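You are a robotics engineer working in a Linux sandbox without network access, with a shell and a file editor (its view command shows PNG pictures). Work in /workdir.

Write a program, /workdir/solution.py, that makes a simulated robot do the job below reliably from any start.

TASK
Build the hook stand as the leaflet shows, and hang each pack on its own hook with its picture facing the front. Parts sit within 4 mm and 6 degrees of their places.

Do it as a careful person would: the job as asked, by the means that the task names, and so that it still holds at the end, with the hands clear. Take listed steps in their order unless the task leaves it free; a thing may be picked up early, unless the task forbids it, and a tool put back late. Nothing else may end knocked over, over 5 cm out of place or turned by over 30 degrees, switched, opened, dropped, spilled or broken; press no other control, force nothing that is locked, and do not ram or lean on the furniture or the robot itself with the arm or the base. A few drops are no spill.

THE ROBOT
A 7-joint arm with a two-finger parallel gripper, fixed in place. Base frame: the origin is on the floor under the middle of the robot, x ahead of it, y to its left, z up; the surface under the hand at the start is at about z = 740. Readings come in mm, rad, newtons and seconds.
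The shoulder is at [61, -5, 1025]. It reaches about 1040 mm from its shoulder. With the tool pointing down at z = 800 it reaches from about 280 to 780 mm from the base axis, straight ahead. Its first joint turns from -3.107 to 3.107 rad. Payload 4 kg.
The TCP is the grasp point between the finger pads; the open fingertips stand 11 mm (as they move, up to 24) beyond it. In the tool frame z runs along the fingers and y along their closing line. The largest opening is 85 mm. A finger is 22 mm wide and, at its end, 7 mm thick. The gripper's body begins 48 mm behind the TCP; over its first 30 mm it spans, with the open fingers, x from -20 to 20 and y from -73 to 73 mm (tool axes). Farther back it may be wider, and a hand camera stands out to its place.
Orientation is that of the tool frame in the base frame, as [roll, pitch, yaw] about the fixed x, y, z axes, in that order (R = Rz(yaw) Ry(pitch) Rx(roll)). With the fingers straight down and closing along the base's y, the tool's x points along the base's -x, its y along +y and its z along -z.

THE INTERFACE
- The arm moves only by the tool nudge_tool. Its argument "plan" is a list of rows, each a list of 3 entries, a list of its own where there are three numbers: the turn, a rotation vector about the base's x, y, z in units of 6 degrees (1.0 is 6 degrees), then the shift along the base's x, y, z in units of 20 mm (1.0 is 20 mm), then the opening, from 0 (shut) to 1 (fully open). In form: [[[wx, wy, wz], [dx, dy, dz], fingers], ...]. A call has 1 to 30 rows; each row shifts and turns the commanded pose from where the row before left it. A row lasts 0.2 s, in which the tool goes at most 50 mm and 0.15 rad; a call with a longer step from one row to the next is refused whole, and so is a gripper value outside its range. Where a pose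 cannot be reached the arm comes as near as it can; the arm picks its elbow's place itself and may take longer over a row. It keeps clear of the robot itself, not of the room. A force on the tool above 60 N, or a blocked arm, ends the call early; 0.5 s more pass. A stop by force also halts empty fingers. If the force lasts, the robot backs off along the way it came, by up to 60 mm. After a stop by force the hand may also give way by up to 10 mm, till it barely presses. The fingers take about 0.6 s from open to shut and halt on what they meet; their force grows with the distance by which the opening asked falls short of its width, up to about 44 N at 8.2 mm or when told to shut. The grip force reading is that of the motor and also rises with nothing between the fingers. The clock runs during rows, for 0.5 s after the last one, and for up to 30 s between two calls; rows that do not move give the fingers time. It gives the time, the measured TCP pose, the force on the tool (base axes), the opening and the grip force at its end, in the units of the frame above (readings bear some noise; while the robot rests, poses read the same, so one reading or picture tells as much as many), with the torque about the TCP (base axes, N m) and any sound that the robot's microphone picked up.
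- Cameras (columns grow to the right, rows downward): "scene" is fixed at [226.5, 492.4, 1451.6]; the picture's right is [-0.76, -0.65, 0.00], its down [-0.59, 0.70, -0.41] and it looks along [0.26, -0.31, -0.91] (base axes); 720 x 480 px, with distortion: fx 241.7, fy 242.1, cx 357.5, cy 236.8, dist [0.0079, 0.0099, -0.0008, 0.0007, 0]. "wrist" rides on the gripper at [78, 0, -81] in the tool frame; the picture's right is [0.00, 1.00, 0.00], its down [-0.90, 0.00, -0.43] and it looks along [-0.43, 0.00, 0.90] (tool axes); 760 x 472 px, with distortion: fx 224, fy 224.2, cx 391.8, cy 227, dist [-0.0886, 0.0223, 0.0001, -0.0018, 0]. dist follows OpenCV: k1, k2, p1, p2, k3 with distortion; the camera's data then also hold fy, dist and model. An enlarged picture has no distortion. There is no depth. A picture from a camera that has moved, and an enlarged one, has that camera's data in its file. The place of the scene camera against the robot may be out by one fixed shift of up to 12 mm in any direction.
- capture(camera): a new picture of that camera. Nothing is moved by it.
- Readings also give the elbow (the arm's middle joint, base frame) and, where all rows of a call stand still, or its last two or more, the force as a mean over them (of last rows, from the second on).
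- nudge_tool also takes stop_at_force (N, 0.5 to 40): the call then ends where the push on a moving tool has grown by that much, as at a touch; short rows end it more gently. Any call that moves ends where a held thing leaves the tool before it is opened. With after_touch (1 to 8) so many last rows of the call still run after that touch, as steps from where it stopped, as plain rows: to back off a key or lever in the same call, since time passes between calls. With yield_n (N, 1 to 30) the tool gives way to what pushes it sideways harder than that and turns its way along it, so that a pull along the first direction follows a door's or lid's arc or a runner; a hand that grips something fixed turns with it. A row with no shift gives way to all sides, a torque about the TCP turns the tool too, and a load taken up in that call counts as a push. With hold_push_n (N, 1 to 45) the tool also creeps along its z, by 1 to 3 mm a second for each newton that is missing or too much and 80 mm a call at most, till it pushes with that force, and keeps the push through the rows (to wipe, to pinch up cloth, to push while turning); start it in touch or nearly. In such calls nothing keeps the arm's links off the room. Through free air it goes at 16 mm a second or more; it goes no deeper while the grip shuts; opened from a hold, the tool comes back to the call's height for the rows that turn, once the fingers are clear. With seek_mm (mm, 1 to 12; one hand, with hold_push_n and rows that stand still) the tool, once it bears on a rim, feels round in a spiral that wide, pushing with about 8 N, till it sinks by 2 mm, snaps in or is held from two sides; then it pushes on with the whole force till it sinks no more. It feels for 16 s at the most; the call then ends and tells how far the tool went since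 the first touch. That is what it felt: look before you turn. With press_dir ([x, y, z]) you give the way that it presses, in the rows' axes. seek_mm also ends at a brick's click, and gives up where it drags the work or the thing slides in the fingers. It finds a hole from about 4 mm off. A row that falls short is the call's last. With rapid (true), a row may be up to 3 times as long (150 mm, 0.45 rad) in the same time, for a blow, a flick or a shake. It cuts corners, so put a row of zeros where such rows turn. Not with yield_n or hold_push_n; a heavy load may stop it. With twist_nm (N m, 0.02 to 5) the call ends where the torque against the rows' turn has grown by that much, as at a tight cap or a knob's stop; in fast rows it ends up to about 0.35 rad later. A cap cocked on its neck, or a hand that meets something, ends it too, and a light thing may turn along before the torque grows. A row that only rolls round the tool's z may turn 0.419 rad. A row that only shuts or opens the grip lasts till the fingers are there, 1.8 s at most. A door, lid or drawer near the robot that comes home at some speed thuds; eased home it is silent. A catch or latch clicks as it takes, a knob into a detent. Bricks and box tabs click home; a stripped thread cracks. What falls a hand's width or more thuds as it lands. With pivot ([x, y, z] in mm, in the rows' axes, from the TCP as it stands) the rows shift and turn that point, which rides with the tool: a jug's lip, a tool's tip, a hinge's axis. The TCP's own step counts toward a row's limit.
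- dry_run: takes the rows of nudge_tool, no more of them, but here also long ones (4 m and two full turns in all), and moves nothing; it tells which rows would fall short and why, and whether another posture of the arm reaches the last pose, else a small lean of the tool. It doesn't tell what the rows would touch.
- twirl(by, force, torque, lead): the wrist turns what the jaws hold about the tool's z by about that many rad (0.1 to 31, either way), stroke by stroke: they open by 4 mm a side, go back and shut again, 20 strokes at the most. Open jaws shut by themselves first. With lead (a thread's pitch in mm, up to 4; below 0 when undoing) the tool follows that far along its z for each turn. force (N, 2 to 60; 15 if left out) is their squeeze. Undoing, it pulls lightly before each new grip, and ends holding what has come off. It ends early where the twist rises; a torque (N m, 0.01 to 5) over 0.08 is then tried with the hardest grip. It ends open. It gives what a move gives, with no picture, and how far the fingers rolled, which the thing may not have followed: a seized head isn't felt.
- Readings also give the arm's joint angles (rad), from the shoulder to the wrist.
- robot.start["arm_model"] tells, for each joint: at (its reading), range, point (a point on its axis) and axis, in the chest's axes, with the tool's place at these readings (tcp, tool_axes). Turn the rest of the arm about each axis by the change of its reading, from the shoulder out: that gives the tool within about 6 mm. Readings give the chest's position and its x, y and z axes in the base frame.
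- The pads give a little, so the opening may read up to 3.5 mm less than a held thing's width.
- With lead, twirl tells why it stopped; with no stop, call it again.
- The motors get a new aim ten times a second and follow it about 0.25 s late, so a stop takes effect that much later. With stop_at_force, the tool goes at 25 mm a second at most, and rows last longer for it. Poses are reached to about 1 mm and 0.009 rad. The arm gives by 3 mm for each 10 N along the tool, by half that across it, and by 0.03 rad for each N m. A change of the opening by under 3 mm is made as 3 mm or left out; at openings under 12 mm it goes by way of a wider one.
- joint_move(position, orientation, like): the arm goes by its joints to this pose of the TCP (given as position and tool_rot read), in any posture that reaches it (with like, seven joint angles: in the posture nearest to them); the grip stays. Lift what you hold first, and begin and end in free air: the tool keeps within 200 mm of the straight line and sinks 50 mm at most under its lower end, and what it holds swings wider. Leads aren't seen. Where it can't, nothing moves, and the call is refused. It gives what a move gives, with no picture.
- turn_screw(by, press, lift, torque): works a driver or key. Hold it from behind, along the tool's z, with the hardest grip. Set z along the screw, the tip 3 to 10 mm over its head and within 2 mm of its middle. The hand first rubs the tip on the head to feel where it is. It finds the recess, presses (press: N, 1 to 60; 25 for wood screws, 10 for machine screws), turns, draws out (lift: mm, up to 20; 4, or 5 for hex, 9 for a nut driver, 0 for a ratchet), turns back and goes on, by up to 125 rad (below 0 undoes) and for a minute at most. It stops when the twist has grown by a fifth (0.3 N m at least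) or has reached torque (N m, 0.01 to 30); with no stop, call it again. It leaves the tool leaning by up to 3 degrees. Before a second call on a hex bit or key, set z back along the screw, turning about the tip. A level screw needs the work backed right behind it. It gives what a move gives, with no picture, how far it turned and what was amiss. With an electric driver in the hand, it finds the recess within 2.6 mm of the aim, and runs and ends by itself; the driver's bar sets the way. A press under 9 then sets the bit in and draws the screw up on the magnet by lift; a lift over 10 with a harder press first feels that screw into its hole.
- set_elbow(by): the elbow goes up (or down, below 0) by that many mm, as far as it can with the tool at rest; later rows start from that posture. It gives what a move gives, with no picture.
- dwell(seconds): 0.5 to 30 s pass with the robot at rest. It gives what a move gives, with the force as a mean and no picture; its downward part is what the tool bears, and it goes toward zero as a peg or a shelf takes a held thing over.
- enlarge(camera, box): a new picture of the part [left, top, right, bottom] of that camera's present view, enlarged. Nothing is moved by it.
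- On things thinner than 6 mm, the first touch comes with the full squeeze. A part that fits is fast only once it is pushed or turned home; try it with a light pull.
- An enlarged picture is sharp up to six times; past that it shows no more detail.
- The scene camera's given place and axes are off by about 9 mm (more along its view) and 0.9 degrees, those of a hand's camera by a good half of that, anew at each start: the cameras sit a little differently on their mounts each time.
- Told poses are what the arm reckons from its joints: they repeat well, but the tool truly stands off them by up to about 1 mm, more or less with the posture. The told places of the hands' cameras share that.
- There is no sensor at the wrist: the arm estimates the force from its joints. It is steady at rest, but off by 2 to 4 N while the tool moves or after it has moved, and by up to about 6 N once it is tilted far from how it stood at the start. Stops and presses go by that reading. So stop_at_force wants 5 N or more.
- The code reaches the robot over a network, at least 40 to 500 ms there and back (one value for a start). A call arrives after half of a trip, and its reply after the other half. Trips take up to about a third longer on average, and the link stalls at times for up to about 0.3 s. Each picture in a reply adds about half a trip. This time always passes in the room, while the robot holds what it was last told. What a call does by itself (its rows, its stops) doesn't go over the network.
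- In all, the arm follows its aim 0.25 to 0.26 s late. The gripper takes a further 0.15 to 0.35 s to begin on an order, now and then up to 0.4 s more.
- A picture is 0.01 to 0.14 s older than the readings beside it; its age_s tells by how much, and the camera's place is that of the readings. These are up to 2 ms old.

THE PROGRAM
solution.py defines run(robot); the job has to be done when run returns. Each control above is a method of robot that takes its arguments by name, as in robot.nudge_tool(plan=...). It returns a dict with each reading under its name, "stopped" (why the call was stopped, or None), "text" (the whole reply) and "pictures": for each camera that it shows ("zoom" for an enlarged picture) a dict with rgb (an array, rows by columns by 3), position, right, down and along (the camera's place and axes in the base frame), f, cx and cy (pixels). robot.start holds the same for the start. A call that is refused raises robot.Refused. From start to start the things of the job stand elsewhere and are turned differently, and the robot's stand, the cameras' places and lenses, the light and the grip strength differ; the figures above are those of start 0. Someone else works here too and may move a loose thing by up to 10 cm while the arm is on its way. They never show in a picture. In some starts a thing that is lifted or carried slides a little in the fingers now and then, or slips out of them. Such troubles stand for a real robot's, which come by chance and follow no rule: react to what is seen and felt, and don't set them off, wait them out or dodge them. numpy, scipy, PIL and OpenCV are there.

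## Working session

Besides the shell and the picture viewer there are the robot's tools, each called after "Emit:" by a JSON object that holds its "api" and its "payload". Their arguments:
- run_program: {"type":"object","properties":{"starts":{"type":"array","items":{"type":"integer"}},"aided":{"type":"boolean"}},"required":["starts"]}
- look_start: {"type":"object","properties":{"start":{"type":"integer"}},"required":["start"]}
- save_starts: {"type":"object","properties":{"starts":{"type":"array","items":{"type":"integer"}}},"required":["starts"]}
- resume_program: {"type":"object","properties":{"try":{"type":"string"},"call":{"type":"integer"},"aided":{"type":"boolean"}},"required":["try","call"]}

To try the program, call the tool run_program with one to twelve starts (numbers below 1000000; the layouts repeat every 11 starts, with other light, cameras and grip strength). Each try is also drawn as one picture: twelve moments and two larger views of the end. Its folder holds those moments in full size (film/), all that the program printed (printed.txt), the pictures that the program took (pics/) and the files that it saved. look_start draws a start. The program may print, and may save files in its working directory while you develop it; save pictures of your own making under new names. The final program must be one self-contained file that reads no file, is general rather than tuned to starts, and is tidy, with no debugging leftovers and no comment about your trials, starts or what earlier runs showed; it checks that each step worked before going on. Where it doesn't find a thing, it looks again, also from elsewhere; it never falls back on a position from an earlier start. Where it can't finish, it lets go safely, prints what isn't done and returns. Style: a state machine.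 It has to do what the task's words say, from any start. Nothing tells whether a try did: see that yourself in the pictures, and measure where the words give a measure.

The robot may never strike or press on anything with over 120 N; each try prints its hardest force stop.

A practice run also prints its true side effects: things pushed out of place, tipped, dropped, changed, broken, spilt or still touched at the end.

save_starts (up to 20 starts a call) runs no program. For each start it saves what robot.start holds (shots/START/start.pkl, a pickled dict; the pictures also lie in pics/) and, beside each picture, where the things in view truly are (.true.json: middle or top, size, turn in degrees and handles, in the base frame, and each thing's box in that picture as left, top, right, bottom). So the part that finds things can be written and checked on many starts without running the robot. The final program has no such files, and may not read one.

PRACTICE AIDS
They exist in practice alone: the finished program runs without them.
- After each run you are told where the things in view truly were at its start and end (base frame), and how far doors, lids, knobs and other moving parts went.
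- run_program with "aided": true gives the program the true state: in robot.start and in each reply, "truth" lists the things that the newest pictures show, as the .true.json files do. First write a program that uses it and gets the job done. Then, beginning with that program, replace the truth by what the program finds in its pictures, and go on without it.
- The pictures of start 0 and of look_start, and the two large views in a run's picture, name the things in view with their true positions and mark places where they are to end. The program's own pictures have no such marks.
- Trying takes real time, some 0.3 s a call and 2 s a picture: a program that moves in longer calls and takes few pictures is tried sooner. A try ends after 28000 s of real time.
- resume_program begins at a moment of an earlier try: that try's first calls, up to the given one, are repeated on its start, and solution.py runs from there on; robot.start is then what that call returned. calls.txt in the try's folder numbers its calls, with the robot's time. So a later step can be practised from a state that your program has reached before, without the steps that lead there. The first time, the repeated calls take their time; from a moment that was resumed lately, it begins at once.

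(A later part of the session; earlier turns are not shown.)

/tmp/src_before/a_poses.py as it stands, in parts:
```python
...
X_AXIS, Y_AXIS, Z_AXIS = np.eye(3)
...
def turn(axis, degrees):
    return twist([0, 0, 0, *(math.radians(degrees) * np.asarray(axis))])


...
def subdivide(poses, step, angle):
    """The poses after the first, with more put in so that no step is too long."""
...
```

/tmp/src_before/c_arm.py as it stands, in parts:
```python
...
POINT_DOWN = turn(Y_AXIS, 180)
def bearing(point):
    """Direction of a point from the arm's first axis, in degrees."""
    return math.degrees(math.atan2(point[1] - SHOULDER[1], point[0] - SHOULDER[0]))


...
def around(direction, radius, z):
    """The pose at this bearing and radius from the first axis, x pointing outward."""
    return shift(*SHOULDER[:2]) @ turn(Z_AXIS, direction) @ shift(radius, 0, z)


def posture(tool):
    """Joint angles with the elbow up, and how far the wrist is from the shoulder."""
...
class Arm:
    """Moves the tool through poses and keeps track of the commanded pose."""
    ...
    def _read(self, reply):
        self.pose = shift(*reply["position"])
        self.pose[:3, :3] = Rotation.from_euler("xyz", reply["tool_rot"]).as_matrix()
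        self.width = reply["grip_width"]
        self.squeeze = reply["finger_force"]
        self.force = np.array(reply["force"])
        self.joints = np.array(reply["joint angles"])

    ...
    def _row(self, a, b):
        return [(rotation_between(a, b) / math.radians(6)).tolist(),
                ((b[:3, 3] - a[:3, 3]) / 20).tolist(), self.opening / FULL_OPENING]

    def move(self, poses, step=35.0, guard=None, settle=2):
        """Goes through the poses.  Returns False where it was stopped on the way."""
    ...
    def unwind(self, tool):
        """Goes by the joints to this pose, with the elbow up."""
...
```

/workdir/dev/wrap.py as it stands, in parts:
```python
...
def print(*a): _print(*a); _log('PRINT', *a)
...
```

Emit:
{"api": "run_program", "payload": {"starts": [34,35,37,39,41], "aided": true}}

```text
start 34: the program ran to its end; ended at 905 s after 342 calls; force stops 0; side effects: none; picture: runs/024_start34/film.png
truly, at the start (base frame, mm): stand foot middle [428.0, 554.0, 761.0], turned -35.0 degrees; square post middle [680.0, 372.0, 823.0], turned -66.0 degrees; square post middle [636.0, 353.0, 823.0], turned -66.0 degrees; crossbar middle [275.0, 406.0, 752.0], turned -30.0 degrees; loop hook middle [583.0, 344.0, 771.0], turned -156.0 degrees; bag clip pack middle [213.0, 645.0, 792.0], turned -24.0 degrees; loop hook middle [530.0, 321.0, 771.0], turned -156.0 degrees; jar label pack middle [322.0, 719.0, 792.0], turned -73.0 degrees; loop hook middle [477.0, 298.0, 771.0], turned -156.0 degrees; drying sachet pack middle [174.0, 572.0, 792.0], turned -63.0 degrees; hook block middle [577.0, 327.0, 762.0], turned -156.0 degrees; sale flash middle [705.0, 182.0, 783.0], turned -45.0 degrees; top rail middle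 [673.0, 93.0, 751.0], turned -45.0 degrees; sign frame middle [786.0, 206.0, 799.0], turned -45.0 degrees; fitting block middle [758.0, 178.0, 749.0], turned -45.0 degrees
truly, at the end (base frame, mm): stand foot middle [399.0, 517.0, 761.0], turned -35.0 degrees; square post middle [513.0, 479.0, 827.0], turned -35.0 degrees; square post middle [325.0, 611.0, 827.0], turned 55.0 degrees; crossbar middle [419.0, 545.0, 895.0], turned -35.0 degrees; loop hook middle [342.0, 561.0, 887.0], turned -35.0 degrees; bag clip pack middle [343.0, 560.0, 836.0], turned -35.0 degrees; loop hook middle [460.0, 478.0, 887.0], turned -35.0 degrees; jar label pack middle [402.0, 519.0, 836.0], turned -35.0 degrees; loop hook middle [401.0, 520.0, 887.0], turned -35.0 degrees; drying sachet pack middle [459.0, 477.0, 836.0], turned -35.0 degrees
truly, parts that move: yellow mailer right inner wall turns from 90 (shut) to 0 (open) degrees: 0 at the start, 0 to 0 on the way, 0 at the end; yellow mailer right wall top turns from 90 (shut) to 0 (open) degrees: 0 at the start, 0 to 0 on the way, 0 at the end; yellow mailer right back ear turns from 90 (shut) to 0 (open) degrees: 0 at the start, 0 to 0 on the way, 0 at the end; yellow mailer right lid wing turns from 90 (shut) to 0 (open) degrees: 0 at the start, 0 to 0 on the way, 0 at the end; yellow mailer right outer wall turns from 90 (shut) to 0 (open) degrees: 0 at the start, 0 to 0 on the way, 0 at the end
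CARRY: the crossbar has left the fingers
CARRY: the purple pack has left the fingers
The stand is complete.

start 35: the program ran to its end; ended at 605 s after 245 calls; force stops 0; side effects: none; picture: runs/024_start35/film.png
truly, at the start (base frame, mm): stand foot middle [411.0, 487.0, 761.0], turned -42.0 degrees; square post middle [691.0, 392.0, 823.0], turned -44.0 degrees; square post middle [657.0, 357.0, 823.0], turned -44.0 degrees; crossbar middle [244.0, 417.0, 752.0], turned -46.0 degrees; loop hook middle [612.0, 329.0, 771.0], turned -134.0 degrees; bag clip pack middle [252.0, 619.0, 792.0], turned 140.0 degrees; loop hook middle [572.0, 287.0, 771.0], turned -134.0 degrees; jar label pack middle [324.0, 668.0, 792.0], turned -47.0 degrees; loop hook middle [532.0, 245.0, 771.0], turned -134.0 degrees; drying sachet pack middle [231.0, 571.0, 792.0], turned -57.0 degrees; top rail middle [709.0, 58.0, 751.0], turned -45.0 degrees; sale flash middle [740.0, 146.0, 783.0], turned -45.0 degrees; sign stem middle [811.0, 76.0, 781.0], turned 135.0 degrees; fitting block middle [793.0, 143.0, 749.0], turned -45.0 degrees; sign frame middle [822.0, 171.0, 799.0], turned -45.0 degrees; hook block middle [613.0, 311.0, 762.0], turned -134.0 degrees
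truly, at the end (base frame, mm): stand foot middle [411.0, 487.0, 761.0], turned -42.0 degrees; square post middle [520.0, 437.0, 827.0], turned 49.0 degrees; square post middle [347.0, 589.0, 827.0], turned 49.0 degrees; crossbar middle [433.0, 512.0, 895.0], turned 139.0 degrees; loop hook middle [466.0, 442.0, 887.0], turned -41.0 degrees; bag clip pack middle [358.0, 536.0, 836.0], turned -41.0 degrees; loop hook middle [358.0, 538.0, 887.0], turned -41.0 degrees; jar label pack middle [413.0, 489.0, 836.0], turned -42.0 degrees; loop hook middle [413.0, 490.0, 887.0], turned -41.0 degrees; drying sachet pack middle [466.0, 441.0, 836.0], turned -41.0 degrees
The stand is complete.

start 37: the program ran to its end; ended at 715 s after 274 calls; force stops 0; side effects: none; picture: runs/024_start37/film.png
truly, at the start (base frame, mm): stand foot middle [376.0, 526.0, 761.0], turned -137.0 degrees; square post middle [591.0, 492.0, 823.0], turned -54.0 degrees; square post middle [552.0, 464.0, 823.0], turned -54.0 degrees; crossbar middle [99.0, 615.0, 752.0], turned 145.0 degrees; loop hook middle [503.0, 444.0, 771.0], turned -144.0 degrees; bag clip pack middle [320.0, 768.0, 792.0], turned 21.0 degrees; loop hook middle [456.0, 409.0, 771.0], turned -144.0 degrees; jar label pack middle [295.0, 668.0, 792.0], turned -29.0 degrees; loop hook middle [409.0, 375.0, 771.0], turned -144.0 degrees; drying sachet pack middle [110.0, 719.0, 792.0], turned -44.0 degrees; hook block middle [501.0, 425.0, 762.0], turned -144.0 degrees
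truly, at the end (base frame, mm): stand foot middle [376.0, 526.0, 761.0], turned -137.0 degrees; square post middle [315.0, 423.0, 827.0], turned -47.0 degrees; square post middle [484.0, 578.0, 827.0], turned -47.0 degrees; crossbar middle [399.0, 501.0, 895.0], turned -137.0 degrees; loop hook middle [431.0, 572.0, 887.0], turned -137.0 degrees; bag clip pack middle [431.0, 572.0, 836.0], turned -137.0 degrees; loop hook middle [378.0, 523.0, 887.0], turned -137.0 degrees; jar label pack middle [378.0, 524.0, 836.0], turned -137.0 degrees; loop hook middle [326.0, 475.0, 887.0], turned -137.0 degrees; drying sachet pack middle [324.0, 476.0, 836.0], turned -137.0 degrees
truly, parts that move: yellow mailer right inner wall turns from 90 (shut) to 0 (open) degrees: 0 at the start, 0 to 0 on the way, 0 at the end; yellow mailer right wall top turns from 90 (shut) to 0 (open) degrees: 0 at the start, 0 to 0 on the way, 0 at the end; yellow mailer right back ear turns from 90 (shut) to 0 (open) degrees: 0 at the start, 0 to 0 on the way, 0 at the end; yellow mailer right outer wall turns from 90 (shut) to 0 (open) degrees: 0 at the start, 0 to 0 on the way, 0 at the end; yellow mailer right lid wing turns from 90 (shut) to 0 (open) degrees: 0 at the start, 0 to 0 on the way, 0 at the end
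CARRY: the purple pack has left the fingers
The stand is complete.

start 39: the program ran to its end; ended at 1319 s after 373 calls; force stops 0; side effects: none; picture: runs/024_start39/film.png
truly, at the start (base frame, mm): stand foot middle [434.0, 487.0, 761.0], turned -58.0 degrees; square post middle [633.0, 326.0, 823.0], turned -59.0 degrees; square post middle [592.0, 301.0, 823.0], turned -59.0 degrees; crossbar middle [197.0, 435.0, 752.0], turned -30.0 degrees; loop hook middle [540.0, 286.0, 771.0], turned -149.0 degrees; bag clip pack middle [238.0, 580.0, 792.0], turned 52.0 degrees; loop hook middle [491.0, 256.0, 771.0], turned -149.0 degrees; jar label pack middle [316.0, 626.0, 792.0], turned -90.0 degrees; loop hook middle [441.0, 226.0, 771.0], turned -149.0 degrees; drying sachet pack middle [189.0, 640.0, 792.0], turned -32.0 degrees; hook block middle [537.0, 267.0, 762.0], turned -149.0 degrees
truly, at the end (base frame, mm): stand foot middle [434.0, 487.0, 761.0], turned -58.0 degrees; square post middle [524.0, 408.0, 827.0], turned -58.0 degrees; square post middle [591.0, 301.0, 823.0], turned -60.0 degrees; crossbar middle [197.0, 435.0, 752.0], turned -30.0 degrees; loop hook middle [540.0, 287.0, 770.0], turned -150.0 degrees; bag clip pack middle [238.0, 580.0, 792.0], turned 52.0 degrees; loop hook middle [490.0, 257.0, 770.0], turned -150.0 degrees; jar label pack middle [316.0, 626.0, 792.0], turned -90.0 degrees; loop hook middle [440.0, 228.0, 770.0], turned -150.0 degrees; drying sachet pack middle [189.0, 640.0, 792.0], turned -32.0 degrees
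GRIP: the post 1 has left the fingers
Not in place: post 1, crossbar, hook 1, hook 2, hook 3, blue pack, green pack, purple pack

start 41: the program ran to its end; ended at 35 s after 30 calls; force stops 0; side effects: none; picture: runs/024_start41/film.png
truly, at the start (base frame, mm): stand foot middle [297.0, 571.0, 761.0], turned 138.0 degrees; square post middle [558.0, 448.0, 823.0], turned -53.0 degrees; square post middle [520.0, 419.0, 823.0], turned -53.0 degrees; crossbar middle [143.0, 537.0, 752.0], turned 140.0 degrees; loop hook middle [471.0, 398.0, 771.0], turned -143.0 degrees; bag clip pack middle [139.0, 727.0, 792.0], turned -30.0 degrees; loop hook middle [424.0, 363.0, 771.0], turned -143.0 degrees; jar label pack middle [186.0, 759.0, 792.0], turned -134.0 degrees; loop hook middle [378.0, 329.0, 771.0], turned -143.0 degrees; drying sachet pack middle [101.0, 686.0, 792.0], turned -64.0 degrees
truly, at the end (base frame, mm): stand foot middle [297.0, 571.0, 761.0], turned 138.0 degrees; square post middle [558.0, 448.0, 823.0], turned -53.0 degrees; square post middle [520.0, 419.0, 823.0], turned -53.0 degrees; crossbar middle [143.0, 537.0, 752.0], turned 140.0 degrees; loop hook middle [471.0, 398.0, 771.0], turned -143.0 degrees; bag clip pack middle [139.0, 727.0, 792.0], turned -30.0 degrees; loop hook middle [424.0, 363.0, 771.0], turned -143.0 degrees; jar label pack middle [186.0, 759.0, 792.0], turned -134.0 degrees; loop hook middle [378.0, 329.0, 771.0], turned -143.0 degrees; drying sachet pack middle [101.0, 686.0, 792.0], turned -64.0 degrees
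FIND_FOOT: stopped on the way
FIND_FOOT: stopped on the way
FIND_FOOT: stopped on the way
FIND_FOOT: stopped on the way
Not in place: post 1, post 2, crossbar, hook 1, hook 2, hook 3, blue pack, green pack, purple pack
```

```bash
cd /workdir && python3 dev/brief.py 024 | cut -c1-230; cat runs/024_start41/log.txt | cut -c1-260
```

```text
===== 024_start34
[CARRY post 2]  w23 blue pack r0.88 v210 f412 d[0.4 2. 0. ] [ 0. -0. 5.2] at[212. 643.9 792. ]
[CARRY crossbar]  #90 t230 nudge n30 gNone p[365.8 504.4 971.6] F[-0.1 1.4 1.7] w0.0 f24.9 dq0.23 e66 stopped in row 24: the held thing left the tool
[CARRY crossbar] PRINT CARRY: the crossbar has left the fingers
[SEEK crossbar]  seek33 crossbar spot [367.9 515.6 748. ] n3 r0.82 at [366.8 513.8 754.4] tilt 90 [([367.0, 513.0, 755.0], 90)]
[SEEK crossbar]  cpu 40.7
[CHOOSE crossbar]  plan crossbar slot None lean 90 cost 180.0 w24.2 open 46.2/46.2 spot [295.9 403.5 751.9] up [0. 1. 0.]
[SET_DOWN crossbar]  m43 crossbar r0.84 v367 f238 d[-0.3 4. -0.1] [ 0.1 -0.1 -1.7] err[-0.4 -0.9 5.1] tilt 89.8/90 yaw 150/150
[SET_DOWN crossbar]  #118 t330 nudge n14 g6 p[277.8 429.8 775.3] F[-0.5 2.9 2.6] w24.8 f30.7 dq0.37 e48 stopped in row 11: the force on the tool changed by as much as was asked
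[CHOOSE crossbar]  plan crossbar slot None lean 90 cost 30.0 w24.2 open 46.2/46.2 spot [291.2 461.3 867. ] up [-1. 0. 0.]
[INSERT crossbar]  m64 crossbar r0.84 v504 f216 d[-1.6 0. -0.5] [ 0. -0.2 -0. ] err[-1.2 1.5 -2.9] tilt 0.4/0 yaw -35/-35
[CARRY purple pack]  #262 t682 nudge n19 gNone p[173.7 573. 945.2] F[-1.1 1.5 0.7] w43.2 f0.0 dq0.51 e77 stopped in row 5: the held thing left the tool
[CARRY purple pack] PRINT CARRY: the purple pack has left the fingers
[SEEK purple pack]  seek113 purple pack spot [170.9 576.8 800. ] n3 r0.87 at [171.9 577.2 791.7] tilt 0 [([172.0, 577.0, 792.0], 0)]
[SEEK purple pack]  cpu 43.2
[INSERT purple pack]  m124 purple pack r0.66 v245 f702 d[-0.1 -0.1 -0.1] [-0. 0.1 0. ] err[-1.3 -0.4 -1.3] tilt 0.2/1 yaw -35/-35
[PARK] PRINT The stand is complete.
END ba(-71,3,96 y0 t1) cr(0,34,155 y0 t3) dr(72,2,96 y0 t1) ja(1,3,96 y0 t1) lo(-0,4,147 y0 t5) lo(-72,3,147 y0 t5) lo(72,3,147 y0 t5) sq(-115,35,87 y0 t0) sq(115,34,87 y0 t0)
===== 024_start35
[CHOOSE blue pack]  plan green pack slot None lean 50 cost 50.0 w46 open 54/68 spot [298.3 416.7 740. ] up [0. 0. 1.]
[SET_DOWN green pack]  #201 t506 nudge n14 g6 p[284.6 416.3 811.3] F[1. 0. 2.4] w45.3 f10.5 dq0.04 e54 stopped in row 13: the force on the tool changed by as much as was asked
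[INSERT green pack]  m98 green pack r0.79 v160 f679 d[-0.3 -0.9 -2.3] [-0.1 0. -0. ] err[-2.2 -1.5 -4.1] tilt 0.3/1 yaw -41/-41
[VERIFY green pack]  m99 green pack r0.65 v183 f976 d[ 0.5 1.3 -0.7] [ 0. -0.4 2.6] err[-1.2 -0.5 0.1] tilt 0.4/1 yaw -39/-42
[REVIEW]  m102 green pack r0.85 v400 f713 d[0.2 5.3 2.1] [ 1.9 0.4 -3.1] err[0.1 0.2 1.2] tilt 1.9/1 yaw -42/-42
[PARK] PRINT The stand is complete.
END ba(-72,1,96 y1 t1) cr(-0,33,155 y1 t3) dr(72,3,96 y1 t1) ja(0,3,96 y0 t1) lo(-1,4,147 y1 t5) lo(-74,2,147 y1 t5) lo(71,3,147 y1 t5) sq(-116,33,87 y1 t0) sq(114,36,87 y1 t0)
===== 024_start37
[INSERT green pack]  m71 green pack r0.86 v371 f542 d[ 0.3 1.1 -9.1] [ 1.3 -0.2 -0. ] err[-0.3 0.2 -1.7] tilt 1.5/1 yaw -137/-137
[CARRY purple pack]  #169 t403 nudge n30 gNone p[105.8 714.2 949.4] F[-1.5 -0.8 -0.6] w43.1 f0.0 dq0.72 e14 stopped in row 5: the held thing left the tool
[CARRY purple pack] PRINT CARRY: the purple pack has left the fingers
[SEEK purple pack]  seek79 purple pack spot [110.5 722.9 800. ] n3 r0.88 at [111.1 717.2 792. ] tilt 0 [([111.0, 717.0, 792.0], 0)]
[SEEK purple pack]  cpu 38.0
[CHOOSE purple pack]  plan blue pack slot None lean 30 cost 30.0 w46 open 68/68 spot [180.6 516.1 740. ] up [0. 0. 1.]
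[SET_DOWN blue pack]  #230 t598 nudge n14 g6 p[190.2 518.7 815.5] F[ 2.5 -0.9 1.4] w45.6 f7.5 dq0.31 e63 stopped in row 12: the force on the tool changed by as much as was asked
[PARK] PRINT The stand is complete.
END ba(-72,4,96 y0 t1) cr(0,34,155 y0 t3) dr(72,1,96 y0 t1) ja(-0,3,96 y0 t1) lo(-72,4,147 y0 t5) lo(1,4,147 y0 t5) lo(71,3,147 y0 t5) sq(-114,36,87 y0 t0) sq(115,34,87 y0 t0)
===== 024_start39
[GRIP post 1]  #21 t50 nudge n8 g14 p[592.7 301.4 927. ] F[0.5 0.3 1.2] w0.0 f31.4 dq0.03 e72 stopped in row 6: the held thing left the tool
[GRIP post 1] PRINT GRIP: the post 1 has left the fingers
[SEEK post 1]  seek5 post 1 spot [594.6 301.3 800. ] n3 r0.86 at [592. 301. 823.4] tilt 180 [([592.0, 302.0, 823.0], 0)]
[SEEK post 1]  cpu 39.3
[CHOOSE post 1]  cpu 88.9
[SEEK post 1]  seek7 post 1 spot [594.1 300.8 800. ] n3 r0.86 at [591.2 300.4 823.2] tilt 0 [([591.0, 301.0, 823.0], 0)]
[SEEK post 1]  cpu 36.8
[CHOOSE post 1]  cpu 89.3
[SEEK post 1]  seek9 post 1 spot [594.5 301.1 800. ] n3 r0.86 at [591.6 300.2 823.2] tilt 0 [([591.0, 301.0, 823.0], 0)]
[SEEK post 1]  cpu 40.3
[CHOOSE post 1]  cpu 85.8
[SEEK post 1]  seek11 post 1 spot [594.3 301. 800. ] n3 r0.86 at [591.4 300.7 823.2] tilt 180 [([591.0, 301.0, 823.0], 0)]
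[SEEK post 1]  cpu 38.7
[CHOOSE post 1]  cpu 87.9
[SEEK post 1]  seek13 post 1 spot [593.9 301.9 800. ] n3 r0.86 at [591.9 300.4 823.5] tilt 0 [([592.0, 301.0, 823.0], 0)]
[SEEK post 1]  cpu 40.3
[CHOOSE post 1]  cpu 89.1
[SEEK post 1]  seek15 post 1 spot [594.6 301.4 800. ] n3 r0.86 at [591.7 301. 823.2] tilt 0 [([592.0, 301.0, 823.0], 0)]
[SEEK post 1]  cpu 31.8
[CHOOSE post 1]  cpu 72.2
[SEEK post 1]  seek17 post 1 spot [595.2 301.4 800. ] n3 r0.86 at [591.7 300.8 823.3] tilt 180 [([592.0, 301.0, 823.0], 0)]
[SEEK post 1]  cpu 34.9
[CHOOSE post 1]  cpu 86.7
[SEEK post 1]  seek19 post 1 spot [594.5 301.1 800. ] n3 r0.86 at [591.7 300.4 823.3] tilt 0 [([591.0, 301.0, 823.0], 0)]
[SEEK post 1]  cpu 38.8
[CHOOSE post 1]  cpu 90.3
[SEEK post 1]  seek21 post 1 spot [594.8 301.3 800. ] n3 r0.86 at [591.1 301.3 823.4] tilt 0 [([591.0, 301.0, 823.0], 0)]
[SEEK post 1]  cpu 38.0
[CHOOSE post 1]  cpu 77.2
[SEEK post 1]  seek23 post 1 spot [593.5 301.8 800. ] n3 r0.86 at [591.6 301.1 823.2] tilt 180 [([591.0, 301.0, 823.0], 0)]
[SEEK post 1]  cpu 34.8
[CHOOSE post 1]  cpu 71.7
[SEEK post 1]  seek25 post 1 spot [593.7 301.1 800. ] n3 r0.86 at [591. 300.9 823.4] tilt 180 [([591.0, 301.0, 823.0], 0)]
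[SEEK post 1]  cpu 34.7
[CHOOSE post 1]  cpu 75.8
[SEEK post 1]  seek27 post 1 spot [594.5 301. 800. ] n3 r0.86 at [591. 300.7 823.3] tilt 0 [([591.0, 301.0, 823.0], 0)]
[SEEK post 1]  cpu 38.0
[CHOOSE post 1]  cpu 107.3
[SEEK post 1]  seek29 post 1 spot [594. 300.8 800. ] n3 r0.86 at [591.2 300.7 823.4] tilt 0 [([591.0, 301.0, 823.0], 0)]
[SEEK post 1]  cpu 48.1
[CHOOSE post 1]  cpu 105.7
[SEEK post 1]  seek31 post 1 spot [594. 301.8 800. ] n3 r0.86 at [591.3 300.9 823.3] tilt 180 [([591.0, 301.0, 823.0], 0)]
[SEEK post 1]  cpu 51.1
[CHOOSE post 1]  cpu 107.4
[APPROACH post 2]  w33 hook block r0.69 v820 f412 d[ 0.3 -1.1 0. ] [ 0. 0. -0.6] at[536. 268.6 762.5]
[PARK] PRINT Not in place: post 1, crossbar, hook 1, hook 2, hook 3, blue pack, green pack, purple pack
END ba(-183,-117,52 y110 t0) cr(-81,-229,12 y28 t0) dr(-260,-127,52 y26 t0) ja(-180,-26,52 y-32 t0) lo(223,-132,30 y268 t2) lo(225,-74,30 y268 t2) lo(226,-16,30 y268 t2) sq(115,34,87 y0 t0) sq(241,35,83 y-2 t0)
===== 024_start41
[CALIBRATE]  #2 t8 nudge n13 gNone p[ -16.2 433.2 1270. ] F[ 1.3 0.7 -1.7] w85.2 f0.1 dq1.34 e12 
[CALIBRATE]  #3 t9 set_e n0 gNone p[ -16.3 433.2 1269.9] F[ 1.3 0.7 -1.7] w85.2 f0.0 dq1.34 e12 
[CALIBRATE]  #5 t10 nudge n5 gNone p[ -98.5 410.6 1270.3] F[ 0.6 0.6 -1. ] w85.2 f0.1 dq1.58 e12 
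[CALIBRATE]  #6 t11 set_e n0 gNone p[ -98.1 410.8 1270.4] F[ 0.7 0.6 -1.1] w85.2 f0.0 dq1.58 e12 
[FIND_FOOT]  #8 t13 nudge n3 gNone p[ -97.9 410.6 1269.3] F[ 1.1 0.5 -1. ] w85.2 f0.0 dq1.58 e12 
[FIND_FOOT]  #9 t14 set_e n0 gNone p[ -97.9 410.5 1269.4] F[ 1.2 0.5 -1. ] w85.2 f0.0 dq1.58 e12 
[FIND_FOOT]  #11 t16 nudge n10 gNone p[ -97.9 410.5 1269.4] F[ 1.2 0.5 -1. ] w85.2 f0.1 dq1.58 e12 
[FIND_FOOT]  #12 t17 set_e n0 gNone p[ -97.9 410.5 1269.4] F[ 1.3 0.5 -1. ] w85.2 f0.1 dq1.58 e12 
[FIND_FOOT] PRINT FIND_FOOT: stopped on the way
[FIND_FOOT]  #13 t18 nudge n3 gNone p[ -97.9 410.5 1269.4] F[ 1.3 0.5 -1. ] w85.2 f0.0 dq1.58 e12 
[FIND_FOOT]  #14 t19 set_e n0 gNone p[ -97.9 410.5 1269.4] F[ 1.3 0.6 -1. ] w85.2 f0.1 dq1.58 e12 
[FIND_FOOT]  #16 t22 nudge n10 gNone p[ -97.9 410.5 1269.4] F[ 1.2 0.6 -1. ] w85.2 f0.1 dq1.58 e12 
[FIND_FOOT]  #17 t23 set_e n0 gNone p[ -97.9 410.5 1269.4] F[ 1.2 0.4 -1. ] w85.2 f0.0 dq1.58 e12 
[FIND_FOOT] PRINT FIND_FOOT: stopped on the way
[FIND_FOOT]  #18 t24 nudge n3 gNone p[ -97.9 410.5 1269.4] F[ 1.2 0.4 -1.1] w85.2 f0.1 dq1.58 e12 
[FIND_FOOT]  #19 t25 set_e n0 gNone p[ -97.9 410.5 1269.4] F[ 1.2 0.5 -0.9] w85.2 f0.2 dq1.58 e12 
[FIND_FOOT]  #21 t27 nudge n10 gNone p[ -97.9 410.5 1269.4] F[ 1.1 0.5 -1. ] w85.2 f0.1 dq1.58 e12 
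[FIND_FOOT]  #22 t28 set_e n0 gNone p[ -97.9 410.5 1269.4] F[ 1.1 0.4 -1.1] w85.2 f0.1 dq1.58 e12 
[FIND_FOOT] PRINT FIND_FOOT: stopped on the way
[FIND_FOOT]  #23 t29 nudge n3 gNone p[ -97.9 410.5 1269.4] F[ 1.1 0.5 -1. ] w85.2 f0.1 dq1.58 e12 
[FIND_FOOT]  #24 t30 set_e n0 gNone p[ -97.9 410.5 1269.4] F[ 1.1 0.5 -0.9] w85.2 f0.1 dq1.58 e12 
[FIND_FOOT]  #26 t32 nudge n10 gNone p[ -97.9 410.5 1269.4] F[ 1.1 0.5 -1. ] w85.2 f0.1 dq1.58 e12 
[FIND_FOOT]  #27 t33 set_e n0 gNone p[ -97.9 410.5 1269.4] F[ 1.1 0.6 -1. ] w85.2 f0.0 dq1.58 e12 
[FIND_FOOT] PRINT FIND_FOOT: stopped on the way
[PARK]  #28 t34 nudge n3 gNone p[ -97.9 410.5 1269.4] F[ 1.1 0.6 -0.9] w85.2 f0.1 dq1.58 e12 
[PARK]  #29 t35 set_e n0 gNone p[ -97.9 410.5 1269.4] F[ 1.2 0.5 -0.9] w85.2 f0.1 dq1.58 e12 
[PARK] PRINT Not in place: post 1, post 2, crossbar, hook 1, hook 2, hook 3, blue pack, green pack, purple pack
END ba(222,-10,52 y192 t0) cr(92,128,12 y2 t0) dr(223,46,52 y158 t0) ja(208,-65,52 y88 t0) lo(-222,126,31 y79 t1) lo(-234,70,31 y79 t1) lo(-245,12,31 y79 t1) sq(-267,-36,83 y-11 t0) sq(-276,-83,83 y-11 t0)
CALIBRATE 
   #1 t2 nudge n4 gNone p[ -15.4  428.3 1130.2] F[0.5 0.6 0.3] w85.2 f0.1 dq0.48 e42 
   #2 t8 nudge n13 gNone p[ -16.2  433.2 1270. ] F[ 1.3  0.7 -1.7] w85.2 f0.1 dq1.34 e12 
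   #3 t9 set_e n0 gNone p[ -16.3  433.2 1269.9] F[ 1.3  0.7 -1.7] w85.2 f0.0 dq1.34 e12 
   #5 t10 nudge n5 gNone p[ -98.5  410.6 1270.3] F[ 0.6  0.6 -1. ] w85.2 f0.1 dq1.58 e12 
   #6 t11 set_e n0 gNone p[ -98.1  410.8 1270.4] F[ 0.7  0.6 -1.1] w85.2 f0.0 dq1.58 e12 
  place [ 73.9   3.4 -80.7]
FIND_FOOT 
   #8 t13 nudge n3 gNone p[ -97.9  410.6 1269.3] F[ 1.1  0.5 -1. ] w85.2 f0.0 dq1.58 e12 
   #9 t14 set_e n0 gNone p[ -97.9  410.5 1269.4] F[ 1.2  0.5 -1. ] w85.2 f0.0 dq1.58 e12 
   #11 t16 nudge n10 gNone p[ -97.9  410.5 1269.4] F[ 1.2  0.5 -1. ] w85.2 f0.1 dq1.58 e12 
   #12 t17 set_e n0 gNone p[ -97.9  410.5 1269.4] F[ 1.3  0.5 -1. ] w85.2 f0.1 dq1.58 e12 
PRINT FIND_FOOT: stopped on the way
FIND_FOOT 
   #13 t18 nudge n3 gNone p[ -97.9  410.5 1269.4] F[ 1.3  0.5 -1. ] w85.2 f0.0 dq1.58 e12 
   #14 t19 set_e n0 gNone p[ -97.9  410.5 1269.4] F[ 1.3  0.6 -1. ] w85.2 f0.1 dq1.58 e12 
   #16 t22 nudge n10 gNone p[ -97.9  410.5 1269.4] F[ 1.2  0.6 -1. ] w85.2 f0.1 dq1.58 e12 
   #17 t23 set_e n0 gNone p[ -97.9  410.5 1269.4] F[ 1.2  0.4 -1. ] w85.2 f0.0 dq1.58 e12 
PRINT FIND_FOOT: stopped on the way
FIND_FOOT 
   #18 t24 nudge n3 gNone p[ -97.9  410.5 1269.4] F[ 1.2  0.4 -1.1] w85.2 f0.1 dq1.58 e12 
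   #19 t25 set_e n0 gNone p[ -97.9  410.5 1269.4] F[ 1.2  0.5 -0.9] w85.2 f0.2 dq1.58 e12 
   #21 t27 nudge n10 gNone p[ -97.9  410.5 1269.4] F[ 1.1  0.5 -1. ] w85.2 f0.1 dq1.58 e12 
   #22 t28 set_e n0 gNone p[ -97.9  410.5 1269.4] F[ 1.1  0.4 -1.1] w85.2 f0.1 dq1.58 e12 
PRINT FIND_FOOT: stopped on the way
FIND_FOOT 
   #23 t29 nudge n3 gNone p[ -97.9  410.5 1269.4] F[ 1.1  0.5 -1. ] w85.2 f0.1 dq1.58 e12 
   #24 t30 set_e n0 gNone p[ -97.9  410.5 1269.4] F[ 1.1  0.5 -0.9] w85.2 f0.1 dq1.58 e12 
   #26 t32 nudge n10 gNone p[ -97.9  410.5 1269.4] F[ 1.1  0.5 -1. ] w85.2 f0.1 dq1.58 e12 
   #27 t33 set_e n0 gNone p[ -97.9  410.5 1269.4] F[ 1.1  0.6 -1. ] w85.2 f0.0 dq1.58 e12 
PRINT FIND_FOOT: stopped on the way
PARK 
   #28 t34 nudge n3 gNone p[ -97.9  410.5 1269.4] F[ 1.1  0.6 -0.9] w85.2 f0.1 dq1.58 e12 
   #29 t35 set_e n0 gNone p[ -97.9  410.5 1269.4] F[ 1.2  0.5 -0.9] w85.2 f0.1 dq1.58 e12 
   TRUE [('stand foo', [297, 571, 761], 138, 0), ('square po', [558, 448, 823], -53, 0), ('square po', [520, 419, 823], -53, 0), ('crossbar', [143, 537, 752], 140, 0), ('loop hook', [471, 398, 771], -143, 1), ('bag clip ', [139, 727, 792], -30, 0), ('loop hook
PRINT Not in place: post 1, post 2, crossbar, hook 1, hook 2, hook 3, blue pack, green pack, purple pack
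```

```bash
cd /workdir && for f in runs/02[0-4]*/log.txt; do echo "== $f"; awk '/^GRIP .*pack/{name=$2; n=0; line=""} name!="" && /^   #/{n++; match($0,/ [0-9.]+\] F/); z=substr($0,RSTART+1,RLENGTH-4); match($0,/F\[[^]]*\]/); F=substr($0,RSTART,RLENGTH); split(F,a," "); match($0,/w[0-9.]+ f[0-9.]+/); line=line" | z"z" "substr($0,RSTART,RLENGTH); if($0~/left the tool/) line=line" LEFT"; if(n==5){print name line; name=""}}' $f; done
```

```text
== runs/020_start5/log.txt
green | z887.2 w67.9 f0.1 | z817.9 w67.9 f0.1 | z818.3 w45.2 f8.9 | z838.1 w45.2 f9.3 | z w45.2 f8.6
blue | z w68.2 f0.0 | z828.8 w68.2 f0.0 | z829.1 w45.2 f8.6 | z849.2 w45.2 f8.5 | z1027.1 w45.2 f8.4
purple | z899.4 w67.9 f0.1 | z828.9 w67.9 f0.0 | z829.3 w45.6 f8.8 | z849.9 w45.6 f8.8 | z1026.8 w45.2 f9.5
== runs/021_start10/log.txt
green | z w68.0 f0.0 | z823.3 w68.0 f0.0 | z823.5 w45.5 f8.0 | z w45.5 f7.4 | z1025.6 w45.5 f7.4
purple | z898.8 w68.0 f0.1 | z828.4 w68.0 f0.1 | z828.7 w45.5 f7.2 | z848.3 w45.5 f8.0 | z1026.3 w45.5 f7.5
blue | z898.8 w68.0 f0.1 | z828.5 w68.0 f0.0 | z828.8 w45.5 f7.6 | z848.1 w45.5 f7.9 | z1024.5 w45.5 f7.6
purple | z898.6 w68.4 f0.0 | z828.5 w68.4 f0.0 | z828.7 w45.5 f7.5 | z848.3 w45.5 f8.6 | z1025.4 w45.5 f8.4
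blue | z830.4 w68.0 f0.0 | z775.6 w68.0 f0.0 | z775.3 w45.5 f7.4 | z795.4 w45.5 f7.8 | z1009.6 w45.5 f7.6
== runs/021_start3/log.txt
purple | z888.4 w67.9 f0.1 | z822.6 w67.9 f0.0 | z822.6 w45.5 f6.3 | z842.6 w45.5 f5.8 | z1022.8 w45.5 f6.2
blue | z887.7 w68.4 f0.0 | z817.5 w67.9 f0.0 | z817.6 w45.5 f6.4 | z837.6 w45.5 f6.4 | z1015.4 w45.5 f6.0
green | z887.8 w67.9 f0.0 | z817.5 w67.9 f0.0 | z817.8 w45.5 f6.2 | z838.2 w45.5 f6.1 | z1013.3 w45.5 f5.9
green | z899.2 w67.9 f0.1 | z828.9 w67.9 f0.1 | z829.2 w45.5 f6.3 | z849.2 w45.5 f6.0 | z1025.5 w45.5 f6.0
== runs/021_start7/log.txt
purple | z887.4 w68.0 f0.1 | z817.2 w68.0 f0.1 | z817.6 w45.1 f10.5 | z837.2 w45.1 f10.4 | z1019.8 w45.1 f9.4
blue | z888.1 w68.5 f0.2 | z817.7 w68.5 f0.1 | z817.7 w45.1 f12.4 | z837.2 w45.1 f12.4 | z1016.2 w45.1 f12.3
green | z886.8 w68.5 f0.1 | z817.3 w68.5 f0.1 | z817.6 w45.1 f13.0 | z837.4 w45.1 f8.9 | z1022.8 w45.1 f9.3
green | z898.8 w68.9 f0.0 | z w68.9 f0.0 | z828.3 w45.1 f10.7 | z847.9 w45.1 f11.0 | z1025.4 w45.1 f10.6
== runs/021_start8/log.txt
purple | z887.8 w68.5 f0.0 | z817.7 w68.5 f0.1 | z w45.6 f4.6 | z837.8 w45.6 f4.7 | z951.2 w43.1 f0.0 LEFT
blue | z886.3 w68.5 f0.0 | z w68.5 f0.1 | z817.3 w45.6 f5.5 | z836.6 w45.6 f4.7 | z1015.3 w45.6 f4.8
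green | z876.9 w67.9 f0.0 | z814.7 w67.9 f0.0 | z w45.9 f5.8 | z834.5 w45.9 f5.0 | z1008.4 w45.9 f5.3
green | z898.3 w68.5 f0.0 | z828.1 w68.5 f0.0 | z828.3 w45.6 f4.9 | z848.1 w45.6 f4.9 | z1023.3 w45.6 f5.1
== runs/021_start9/log.txt
== runs/022_start9/log.txt
green | z882.5 w68.0 f0.1 | z816.9 w68.0 f0.1 | z817.1 w45.6 f9.2 | z837.2 w45.6 f9.0 | z1012.8 w45.2 f8.8
purple | z898.7 w68.4 f0.0 | z828.2 w68.4 f0.2 | z828.4 w45.2 f7.3 | z848.3 w45.2 f7.4 | z1025.9 w45.2 f7.7
blue | z896.8 w68.0 f0.0 | z828.3 w68.0 f0.1 | z828.6 w45.2 f8.5 | z848.8 w45.2 f7.9 | z1026.2 w45.2 f8.3
== runs/023_start0/log.txt
green | z887.5 w68.0 f0.0 | z817.5 w68.0 f0.1 | z817.3 w45.2 f8.7 | z832.9 w45.2 f8.1 | z1013.2 w45.2 f8.9
blue | z898.8 w68.4 f0.0 | z828.8 w68.4 f0.1 | z829.1 w45.6 f7.4 | z844.6 w45.6 f7.4 | z1025.4 w45.6 f7.8
purple | z898.6 w68.0 f0.0 | z828.9 w68.0 f0.0 | z829.2 w45.2 f8.8 | z845.6 w45.2 f8.0 | z1026.7 w45.2 f8.7
== runs/024_start34/log.txt
green | z893.5 w68.1 f0.1 | z827.3 w68.1 f0.0 | z827.5 w45.5 f6.1 | z843.7 w45.5 f6.2 | z1023.9 w45.5 f6.1
purple | z898.7 w68.1 f0.1 | z828.4 w68.1 f0.1 | z828.7 w45.5 f5.7 | z845.5 w45.5 f6.3 | z945.2 w43.2 f0.0 LEFT
purple | z898.8 w68.1 f0.0 | z828.1 w68.1 f0.1 | z828.4 w45.5 f6.7 | z w45.5 f6.8 | z1024.2 w45.5 f6.7
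blue | z898.7 w68.1 f0.1 | z828.5 w68.1 f0.1 | z828.6 w45.5 f6.1 | z844.4 w45.5 f6.5 | z1024.8 w45.5 f6.1
== runs/024_start35/log.txt
purple | z886.6 w68.1 f0.0 | z816.8 w68.1 f0.0 | z817.3 w45.3 f10.7 | z832.9 w45.3 f10.2 | z1012.6 w45.3 f10.3
blue | z887.8 w68.3 f0.2 | z817.6 w68.3 f0.1 | z818.1 w45.3 f9.8 | z w45.3 f10.0 | z1017.4 w45.3 f9.8
green | z856.8 w53.6 f0.1 | z811.4 w53.6 f0.0 | z811.7 w45.3 f8.4 | z827.2 w45.3 f8.2 | z1005.9 w45.3 f7.9
green | z898.9 w67.6 f0.0 | z828.6 w67.6 f0.1 | z828.8 w45.3 f8.9 | z844.3 w45.3 f8.4 | z1025.4 w45.3 f8.6
== runs/024_start37/log.txt
green | z886.6 w68.3 f0.1 | z817.4 w68.3 f0.1 | z817.4 w45.6 f6.8 | z833.9 w45.6 f7.2 | z1013.5 w45.6 f7.2
purple | z897.3 w68.0 f0.1 | z828.2 w68.0 f0.1 | z828.3 w45.6 f7.0 | z844.2 w45.6 f7.4 | z949.4 w43.1 f0.0 LEFT
purple | z897.4 w68.3 f0.1 | z827.5 w68.3 f0.0 | z827.7 w45.6 f7.1 | z843.5 w45.6 f7.1 | z1022.7 w45.6 f7.1
blue | z875.9 w68.0 f0.1 | z815.8 w68.0 f0.0 | z815.5 w45.6 f7.3 | z831.2 w45.6 f7.0 | z1010.2 w45.6 f6.9
blue | z899.1 w68.0 f0.1 | z828.7 w68.0 f0.0 | z828.8 w45.6 f7.0 | z w45.6 f7.7 | z1031.7 w45.6 f7.0
== runs/024_start39/log.txt
== runs/024_start41/log.txt
```

```bash
cd /workdir && head -12 runs/024_start41/calls.txt | cut -c1-300; ls runs/024_start41 | head -20; python3 - <<'EOF'
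import pickle
for s in (2,8,19):
    try:
        d=pickle.load(open(f'shots/{s}/start.pkl','rb')); print(s,d['joint angles'],d['position'],d['elbow'])
    except Exception as e: print(s,e)
print([(j['range']) for j in d['arm_model']['joints']] if 'joints' in d['arm_model'] else d['arm_model'])
EOF
```

```text
1 2.1 s nudge_tool
2 7.8 s nudge_tool
3 8.7 s set_elbow
4 8.7 s enlarge
5 10.3 s nudge_tool
6 11.1 s set_elbow
7 11.2 s enlarge
8 12.9 s nudge_tool
9 13.8 s set_elbow
10 13.9 s enlarge
11 16.2 s nudge_tool
12 17.1 s set_elbow
calls.txt
film
film.png
log.txt
pics
printed.txt
solution.py
2 [2.196, -0.792, 1.396, 1.62, 0.784, 1.66, 2.358] [460.2, -9.6, 1047.6] [242.0, -232.8, 1325.0]
8 [2.283, -0.719, 1.531, 1.679, 0.719, 1.513, 2.328] [459.2, 33.7, 1023.0] [245.9, -199.0, 1346.0]
19 [1.265, 0.274, -0.014, 1.689, 0.003, 1.178, 1.862] [176.4, 387.0, 1000.1] [98.9, 107.0, 1430.0]
{'at': [1.26484, 0.27402, -0.01326, 1.68965, 0.00349, 1.17845, 1.86262], 'range': [[-3.05433, 3.05433], [-2.19911, 2.19911], [-3.05433, 3.05433], [0.03491, 2.53073], [-3.05433, 3.05433], [-2.04204, 2.04204], [-3.05433, 3.05433]], 'point': [[60.0, 0.0, -128.4], [65.1, -1.6, 0.0], [88.3, 50.7, 202.5], [99.4, 106.9, 405.1], [148.7, 293.1, 325.3], [176.6, 386.9, 284.8], [176.4, 386.9, 117.4]], 'axis': [[0.0, 0.0, 1.0], [-0.9536, 0.3012, 0.0], [-0.0815, -0.258, -0.9627], [-0.9573, 0.289, 0.0036], [-0.2657, -0.8848, 0.3827], [-0.9577, 0.2877, 0.0004], [0.0005, 0.0003, 1.0]], 'slides': [False, False, False, False, False, False, False], 'tcp': [176.3, 386.9, -24.7], 'tool_axes': [[-1.0, 0.0, 0.0005], [0.0, 1.0, -0.0003], [-0.0005, -0.0003, -1.0]]}
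```

```bash
cd /workdir && sed -n 258,264p runs/024_start34/calls.txt; cat > solution.py <<'EOF'
def run(robot):
    r = robot.capture(camera="wrist")
    print(r["position"], r["grip_width"], r["finger_force"])
    print([(t["name"], t["centre"], t["tilt"]) for t in r["truth"] if "sachet" in t["name"]])
EOF
```

```text
258 676.9 s nudge_tool
259 678.4 s nudge_tool
260 678.6 s enlarge
261 680.9 s nudge_tool
262 682.4 s nudge_tool
263 688.1 s nudge_tool
264 688.3 s enlarge
```

Emit:
{"api": "resume_program", "payload": {"try": "024_start34", "call": 261, "aided": true}}

```text
start 34: the program crashed; ended at 681 s after 1 calls; force stops 0; side effects: pack sachets is still touched; picture: runs/025_start34/film.png
truly, at the start (base frame, mm): stand foot middle [428.0, 554.0, 761.0], turned -35.0 degrees; square post middle [680.0, 372.0, 823.0], turned -66.0 degrees; square post middle [636.0, 353.0, 823.0], turned -66.0 degrees; crossbar middle [275.0, 406.0, 752.0], turned -30.0 degrees; loop hook middle [583.0, 344.0, 771.0], turned -156.0 degrees; bag clip pack middle [213.0, 645.0, 792.0], turned -24.0 degrees; loop hook middle [530.0, 321.0, 771.0], turned -156.0 degrees; jar label pack middle [322.0, 719.0, 792.0], turned -73.0 degrees; loop hook middle [477.0, 298.0, 771.0], turned -156.0 degrees; drying sachet pack middle [174.0, 572.0, 792.0], turned -63.0 degrees; hook block middle [577.0, 327.0, 762.0], turned -156.0 degrees; sale flash middle [705.0, 182.0, 783.0], turned -45.0 degrees; top rail middle [673.0, 93.0, 751.0], turned -45.0 degrees; sign frame middle [786.0, 206.0, 799.0], turned -45.0 degrees; fitting block middle [758.0, 178.0, 749.0], turned -45.0 degrees
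truly, at the end (base frame, mm): stand foot middle [399.0, 517.0, 761.0], turned -35.0 degrees; square post middle [513.0, 479.0, 827.0], turned -35.0 degrees; square post middle [325.0, 611.0, 827.0], turned 55.0 degrees; crossbar middle [418.0, 544.0, 895.0], turned -35.0 degrees; loop hook middle [341.0, 561.0, 887.0], turned -35.0 degrees; bag clip pack middle [213.0, 645.0, 792.0], turned -24.0 degrees; loop hook middle [459.0, 478.0, 887.0], turned -35.0 degrees; jar label pack middle [401.0, 519.0, 836.0], turned -35.0 degrees; loop hook middle [400.0, 519.0, 887.0], turned -35.0 degrees; drying sachet pack middle [174.0, 573.0, 808.0], turned -64.0 degrees; snack box middle [5.0, 719.0, 750.0], turned 48.0 degrees; yellow mailer right inner wall middle [-171.0, 686.0, 741.0], turned to 0.0 degrees (shut 90.0, open 0.0); leaflet middle [554.0, 707.0, 873.0], turned -43.0 degrees; yellow mailer right wall top middle [-195.0, 710.0, 741.0], turned to 0.0 degrees (shut 90.0, open 0.0); yellow mailer right back ear middle [-160.0, 805.0, 741.0], turned to 0.0 degrees (shut 90.0, open 0.0); yellow mailer right lid wing middle [-103.0, 880.0, 741.0], turned to 0.0 degrees (shut 90.0, open 0.0)
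truly, parts that move: yellow mailer right inner wall turns from 90 (shut) to 0 (open) degrees: 0 at the start, 0 to 0 on the way, 0 at the end; yellow mailer right wall top turns from 90 (shut) to 0 (open) degrees: 0 at the start, 0 to 0 on the way, 0 at the end; yellow mailer right back ear turns from 90 (shut) to 0 (open) degrees: 0 at the start, 0 to 0 on the way, 0 at the end; yellow mailer right lid wing turns from 90 (shut) to 0 (open) degrees: 0 at the start, 0 to 0 on the way, 0 at the end
Traceback (most recent call last):
  File "solution.py", line 3, in run
    print(r["position"], r["grip_width"], r["finger_force"])
          ~^^^^^^^^^^^^
KeyError: 'position'
```

```bash
cd /workdir && cat src/a_poses.py src/b_shapes.py src/c_arm.py > solution.py && cat >> solution.py <<'EOF'
def run(robot):
    np.set_printoptions(precision=2,suppress=True)
    arm=Arm(robot)
    print(arm.joints, posture(arm.pose)[0], robot.start['elbow'])
    print(robot.start['text'][:600])
    goal=around(bearing(arm.pose[:3,3])-12,440,1270) @ turn(Y_AXIS, -10) @ turn(Z_AXIS,180) @ POINT_DOWN
    d=subdivide([arm.aim,goal],35,7.5); ch=[arm.aim]+d
    rows=[arm._row(a,b) for a,b in zip(ch,ch[1:])]
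    print(robot.dry_run(plan=rows)['text'][:800])
    r=robot.nudge_tool(plan=rows); print(r['text'][:900])
    r=robot.set_elbow(by=250); print(r['text'][:500])
    arm._read(r); arm.aim=arm.pose.copy()
    arm.unwind(arm.pose); print(arm.joints, posture(arm.pose)[0], arm.pose[:3,3])
    print(arm.move([goal]), arm.joints, posture(arm.pose)[0])
EOF
```

```text
(no output)
```

Emit:
{"api": "resume_program", "payload": {"try": "024_start41", "call": 5, "aided": true}}

```text
start 41: the program crashed; ended at 12 s after 4 calls; force stops 0; side effects: none; picture: runs/026_start41/film.png
truly, at the start (base frame, mm): stand foot middle [297.0, 571.0, 761.0], turned 138.0 degrees; square post middle [558.0, 448.0, 823.0], turned -53.0 degrees; square post middle [520.0, 419.0, 823.0], turned -53.0 degrees; crossbar middle [143.0, 537.0, 752.0], turned 140.0 degrees; loop hook middle [471.0, 398.0, 771.0], turned -143.0 degrees; bag clip pack middle [139.0, 727.0, 792.0], turned -30.0 degrees; loop hook middle [424.0, 363.0, 771.0], turned -143.0 degrees; jar label pack middle [186.0, 759.0, 792.0], turned -134.0 degrees; loop hook middle [378.0, 329.0, 771.0], turned -143.0 degrees; drying sachet pack middle [101.0, 686.0, 792.0], turned -64.0 degrees
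truly, at the end (base frame, mm): stand foot middle [297.0, 571.0, 761.0], turned 138.0 degrees; square post middle [558.0, 448.0, 823.0], turned -53.0 degrees; square post middle [520.0, 419.0, 823.0], turned -53.0 degrees; crossbar middle [143.0, 537.0, 752.0], turned 140.0 degrees; loop hook middle [471.0, 398.0, 771.0], turned -143.0 degrees; bag clip pack middle [139.0, 727.0, 792.0], turned -30.0 degrees; loop hook middle [424.0, 363.0, 771.0], turned -143.0 degrees; jar label pack middle [186.0, 759.0, 792.0], turned -134.0 degrees; loop hook middle [378.0, 329.0, 771.0], turned -143.0 degrees; drying sachet pack middle [101.0, 686.0, 792.0], turned -64.0 degrees
[ 1.34  0.55 -1.58  0.82  0.81  2.05 -0.47] [ 1.94  0.26  0.    0.84  0.    1.87 -0.  ] [120.0, 207.2, 1387.1]
time_s: 10.3
position: [-98.5, 410.6, 1270.2]
tool_rot: [3.14, -0.174, 1.937]
force: [0.6, 0.6, -1.0]
wrist_torque: [-0.04, 0.02, 0.07]
grip_width: 85.2
finger_force: 0.1
joint angles: [1.342, 0.552, -1.585, 0.817, 0.805, 2.047, -0.475]
elbow: [120.0, 207.2, 1387.1]
out of reach, approached as far as the arm can: row 3 (row 3: the arm would meet the robot's body; short by 8.0 mm and 0.017 rad)
joints allow a turn about the tool's z of: [0.0, -3.491]
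chest position: [0.1, -0.1, 1024.9]
chest axes: [[1.0, 0.0, 0.0], [0.0, 1.0, 0.0], [0.0, 0.0, 1.0]]
every row is in reach
time_s: 11.5
position: [-9.1, 434.7, 1269.9]
tool_rot: [-3.136, -0.173, 1.728]
force: [1.2, -0.7, 0.3]
wrist_torque: [0.05, 0.09, -0.05]
grip_width: 85.2
finger_force: 0.1
joint angles: [1.134, 0.476, -1.368, 0.815, 0.637, 1.983, -0.386]
elbow: [149.0, 165.9, 1402.2]
joints allow a turn about the tool's z of: [0.175, -3.491]
chest position: [0.1, -0.1, 1024.9]
chest axes: [[1.0, 0.0, 0.0], [0.0, 1.0, 0.0], [0.0, 0.0, 1.0]]
time_s: 12.4
position: [-9.1, 434.9, 1269.8]
tool_rot: [-3.14, -0.173, 1.728]
force: [1.1, -0.7, 0.2]
wrist_torque: [0.03, 0.07, -0.04]
grip_width: 85.2
finger_force: 0.0
joint angles: [1.138, 0.476, -1.368, 0.815, 0.641, 1.984, -0.386]
elbow: [147.8, 165.9, 1402.0]
out of reach, approached as far as the arm can: row 1
chest position: [0.1, -0.1, 1024.9]
chest axes: [[1.0, 0.0, 0.0], [0.0, 1.0, 0.0], [0.0, 0.0, 1.0]]
Traceback (most recent call last):
  File "solution.py", line 444, in run
    arm.unwind(arm.pose); print(arm.joints, posture(arm.pose)[0], arm.pose[:3,3])
    ~~~~~~~~~~^^^^^^^^^^
  File "solution.py", line 425, in unwind
    reply = self.robot.joint_move(
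Refused: it found no way there; nothing moved
```

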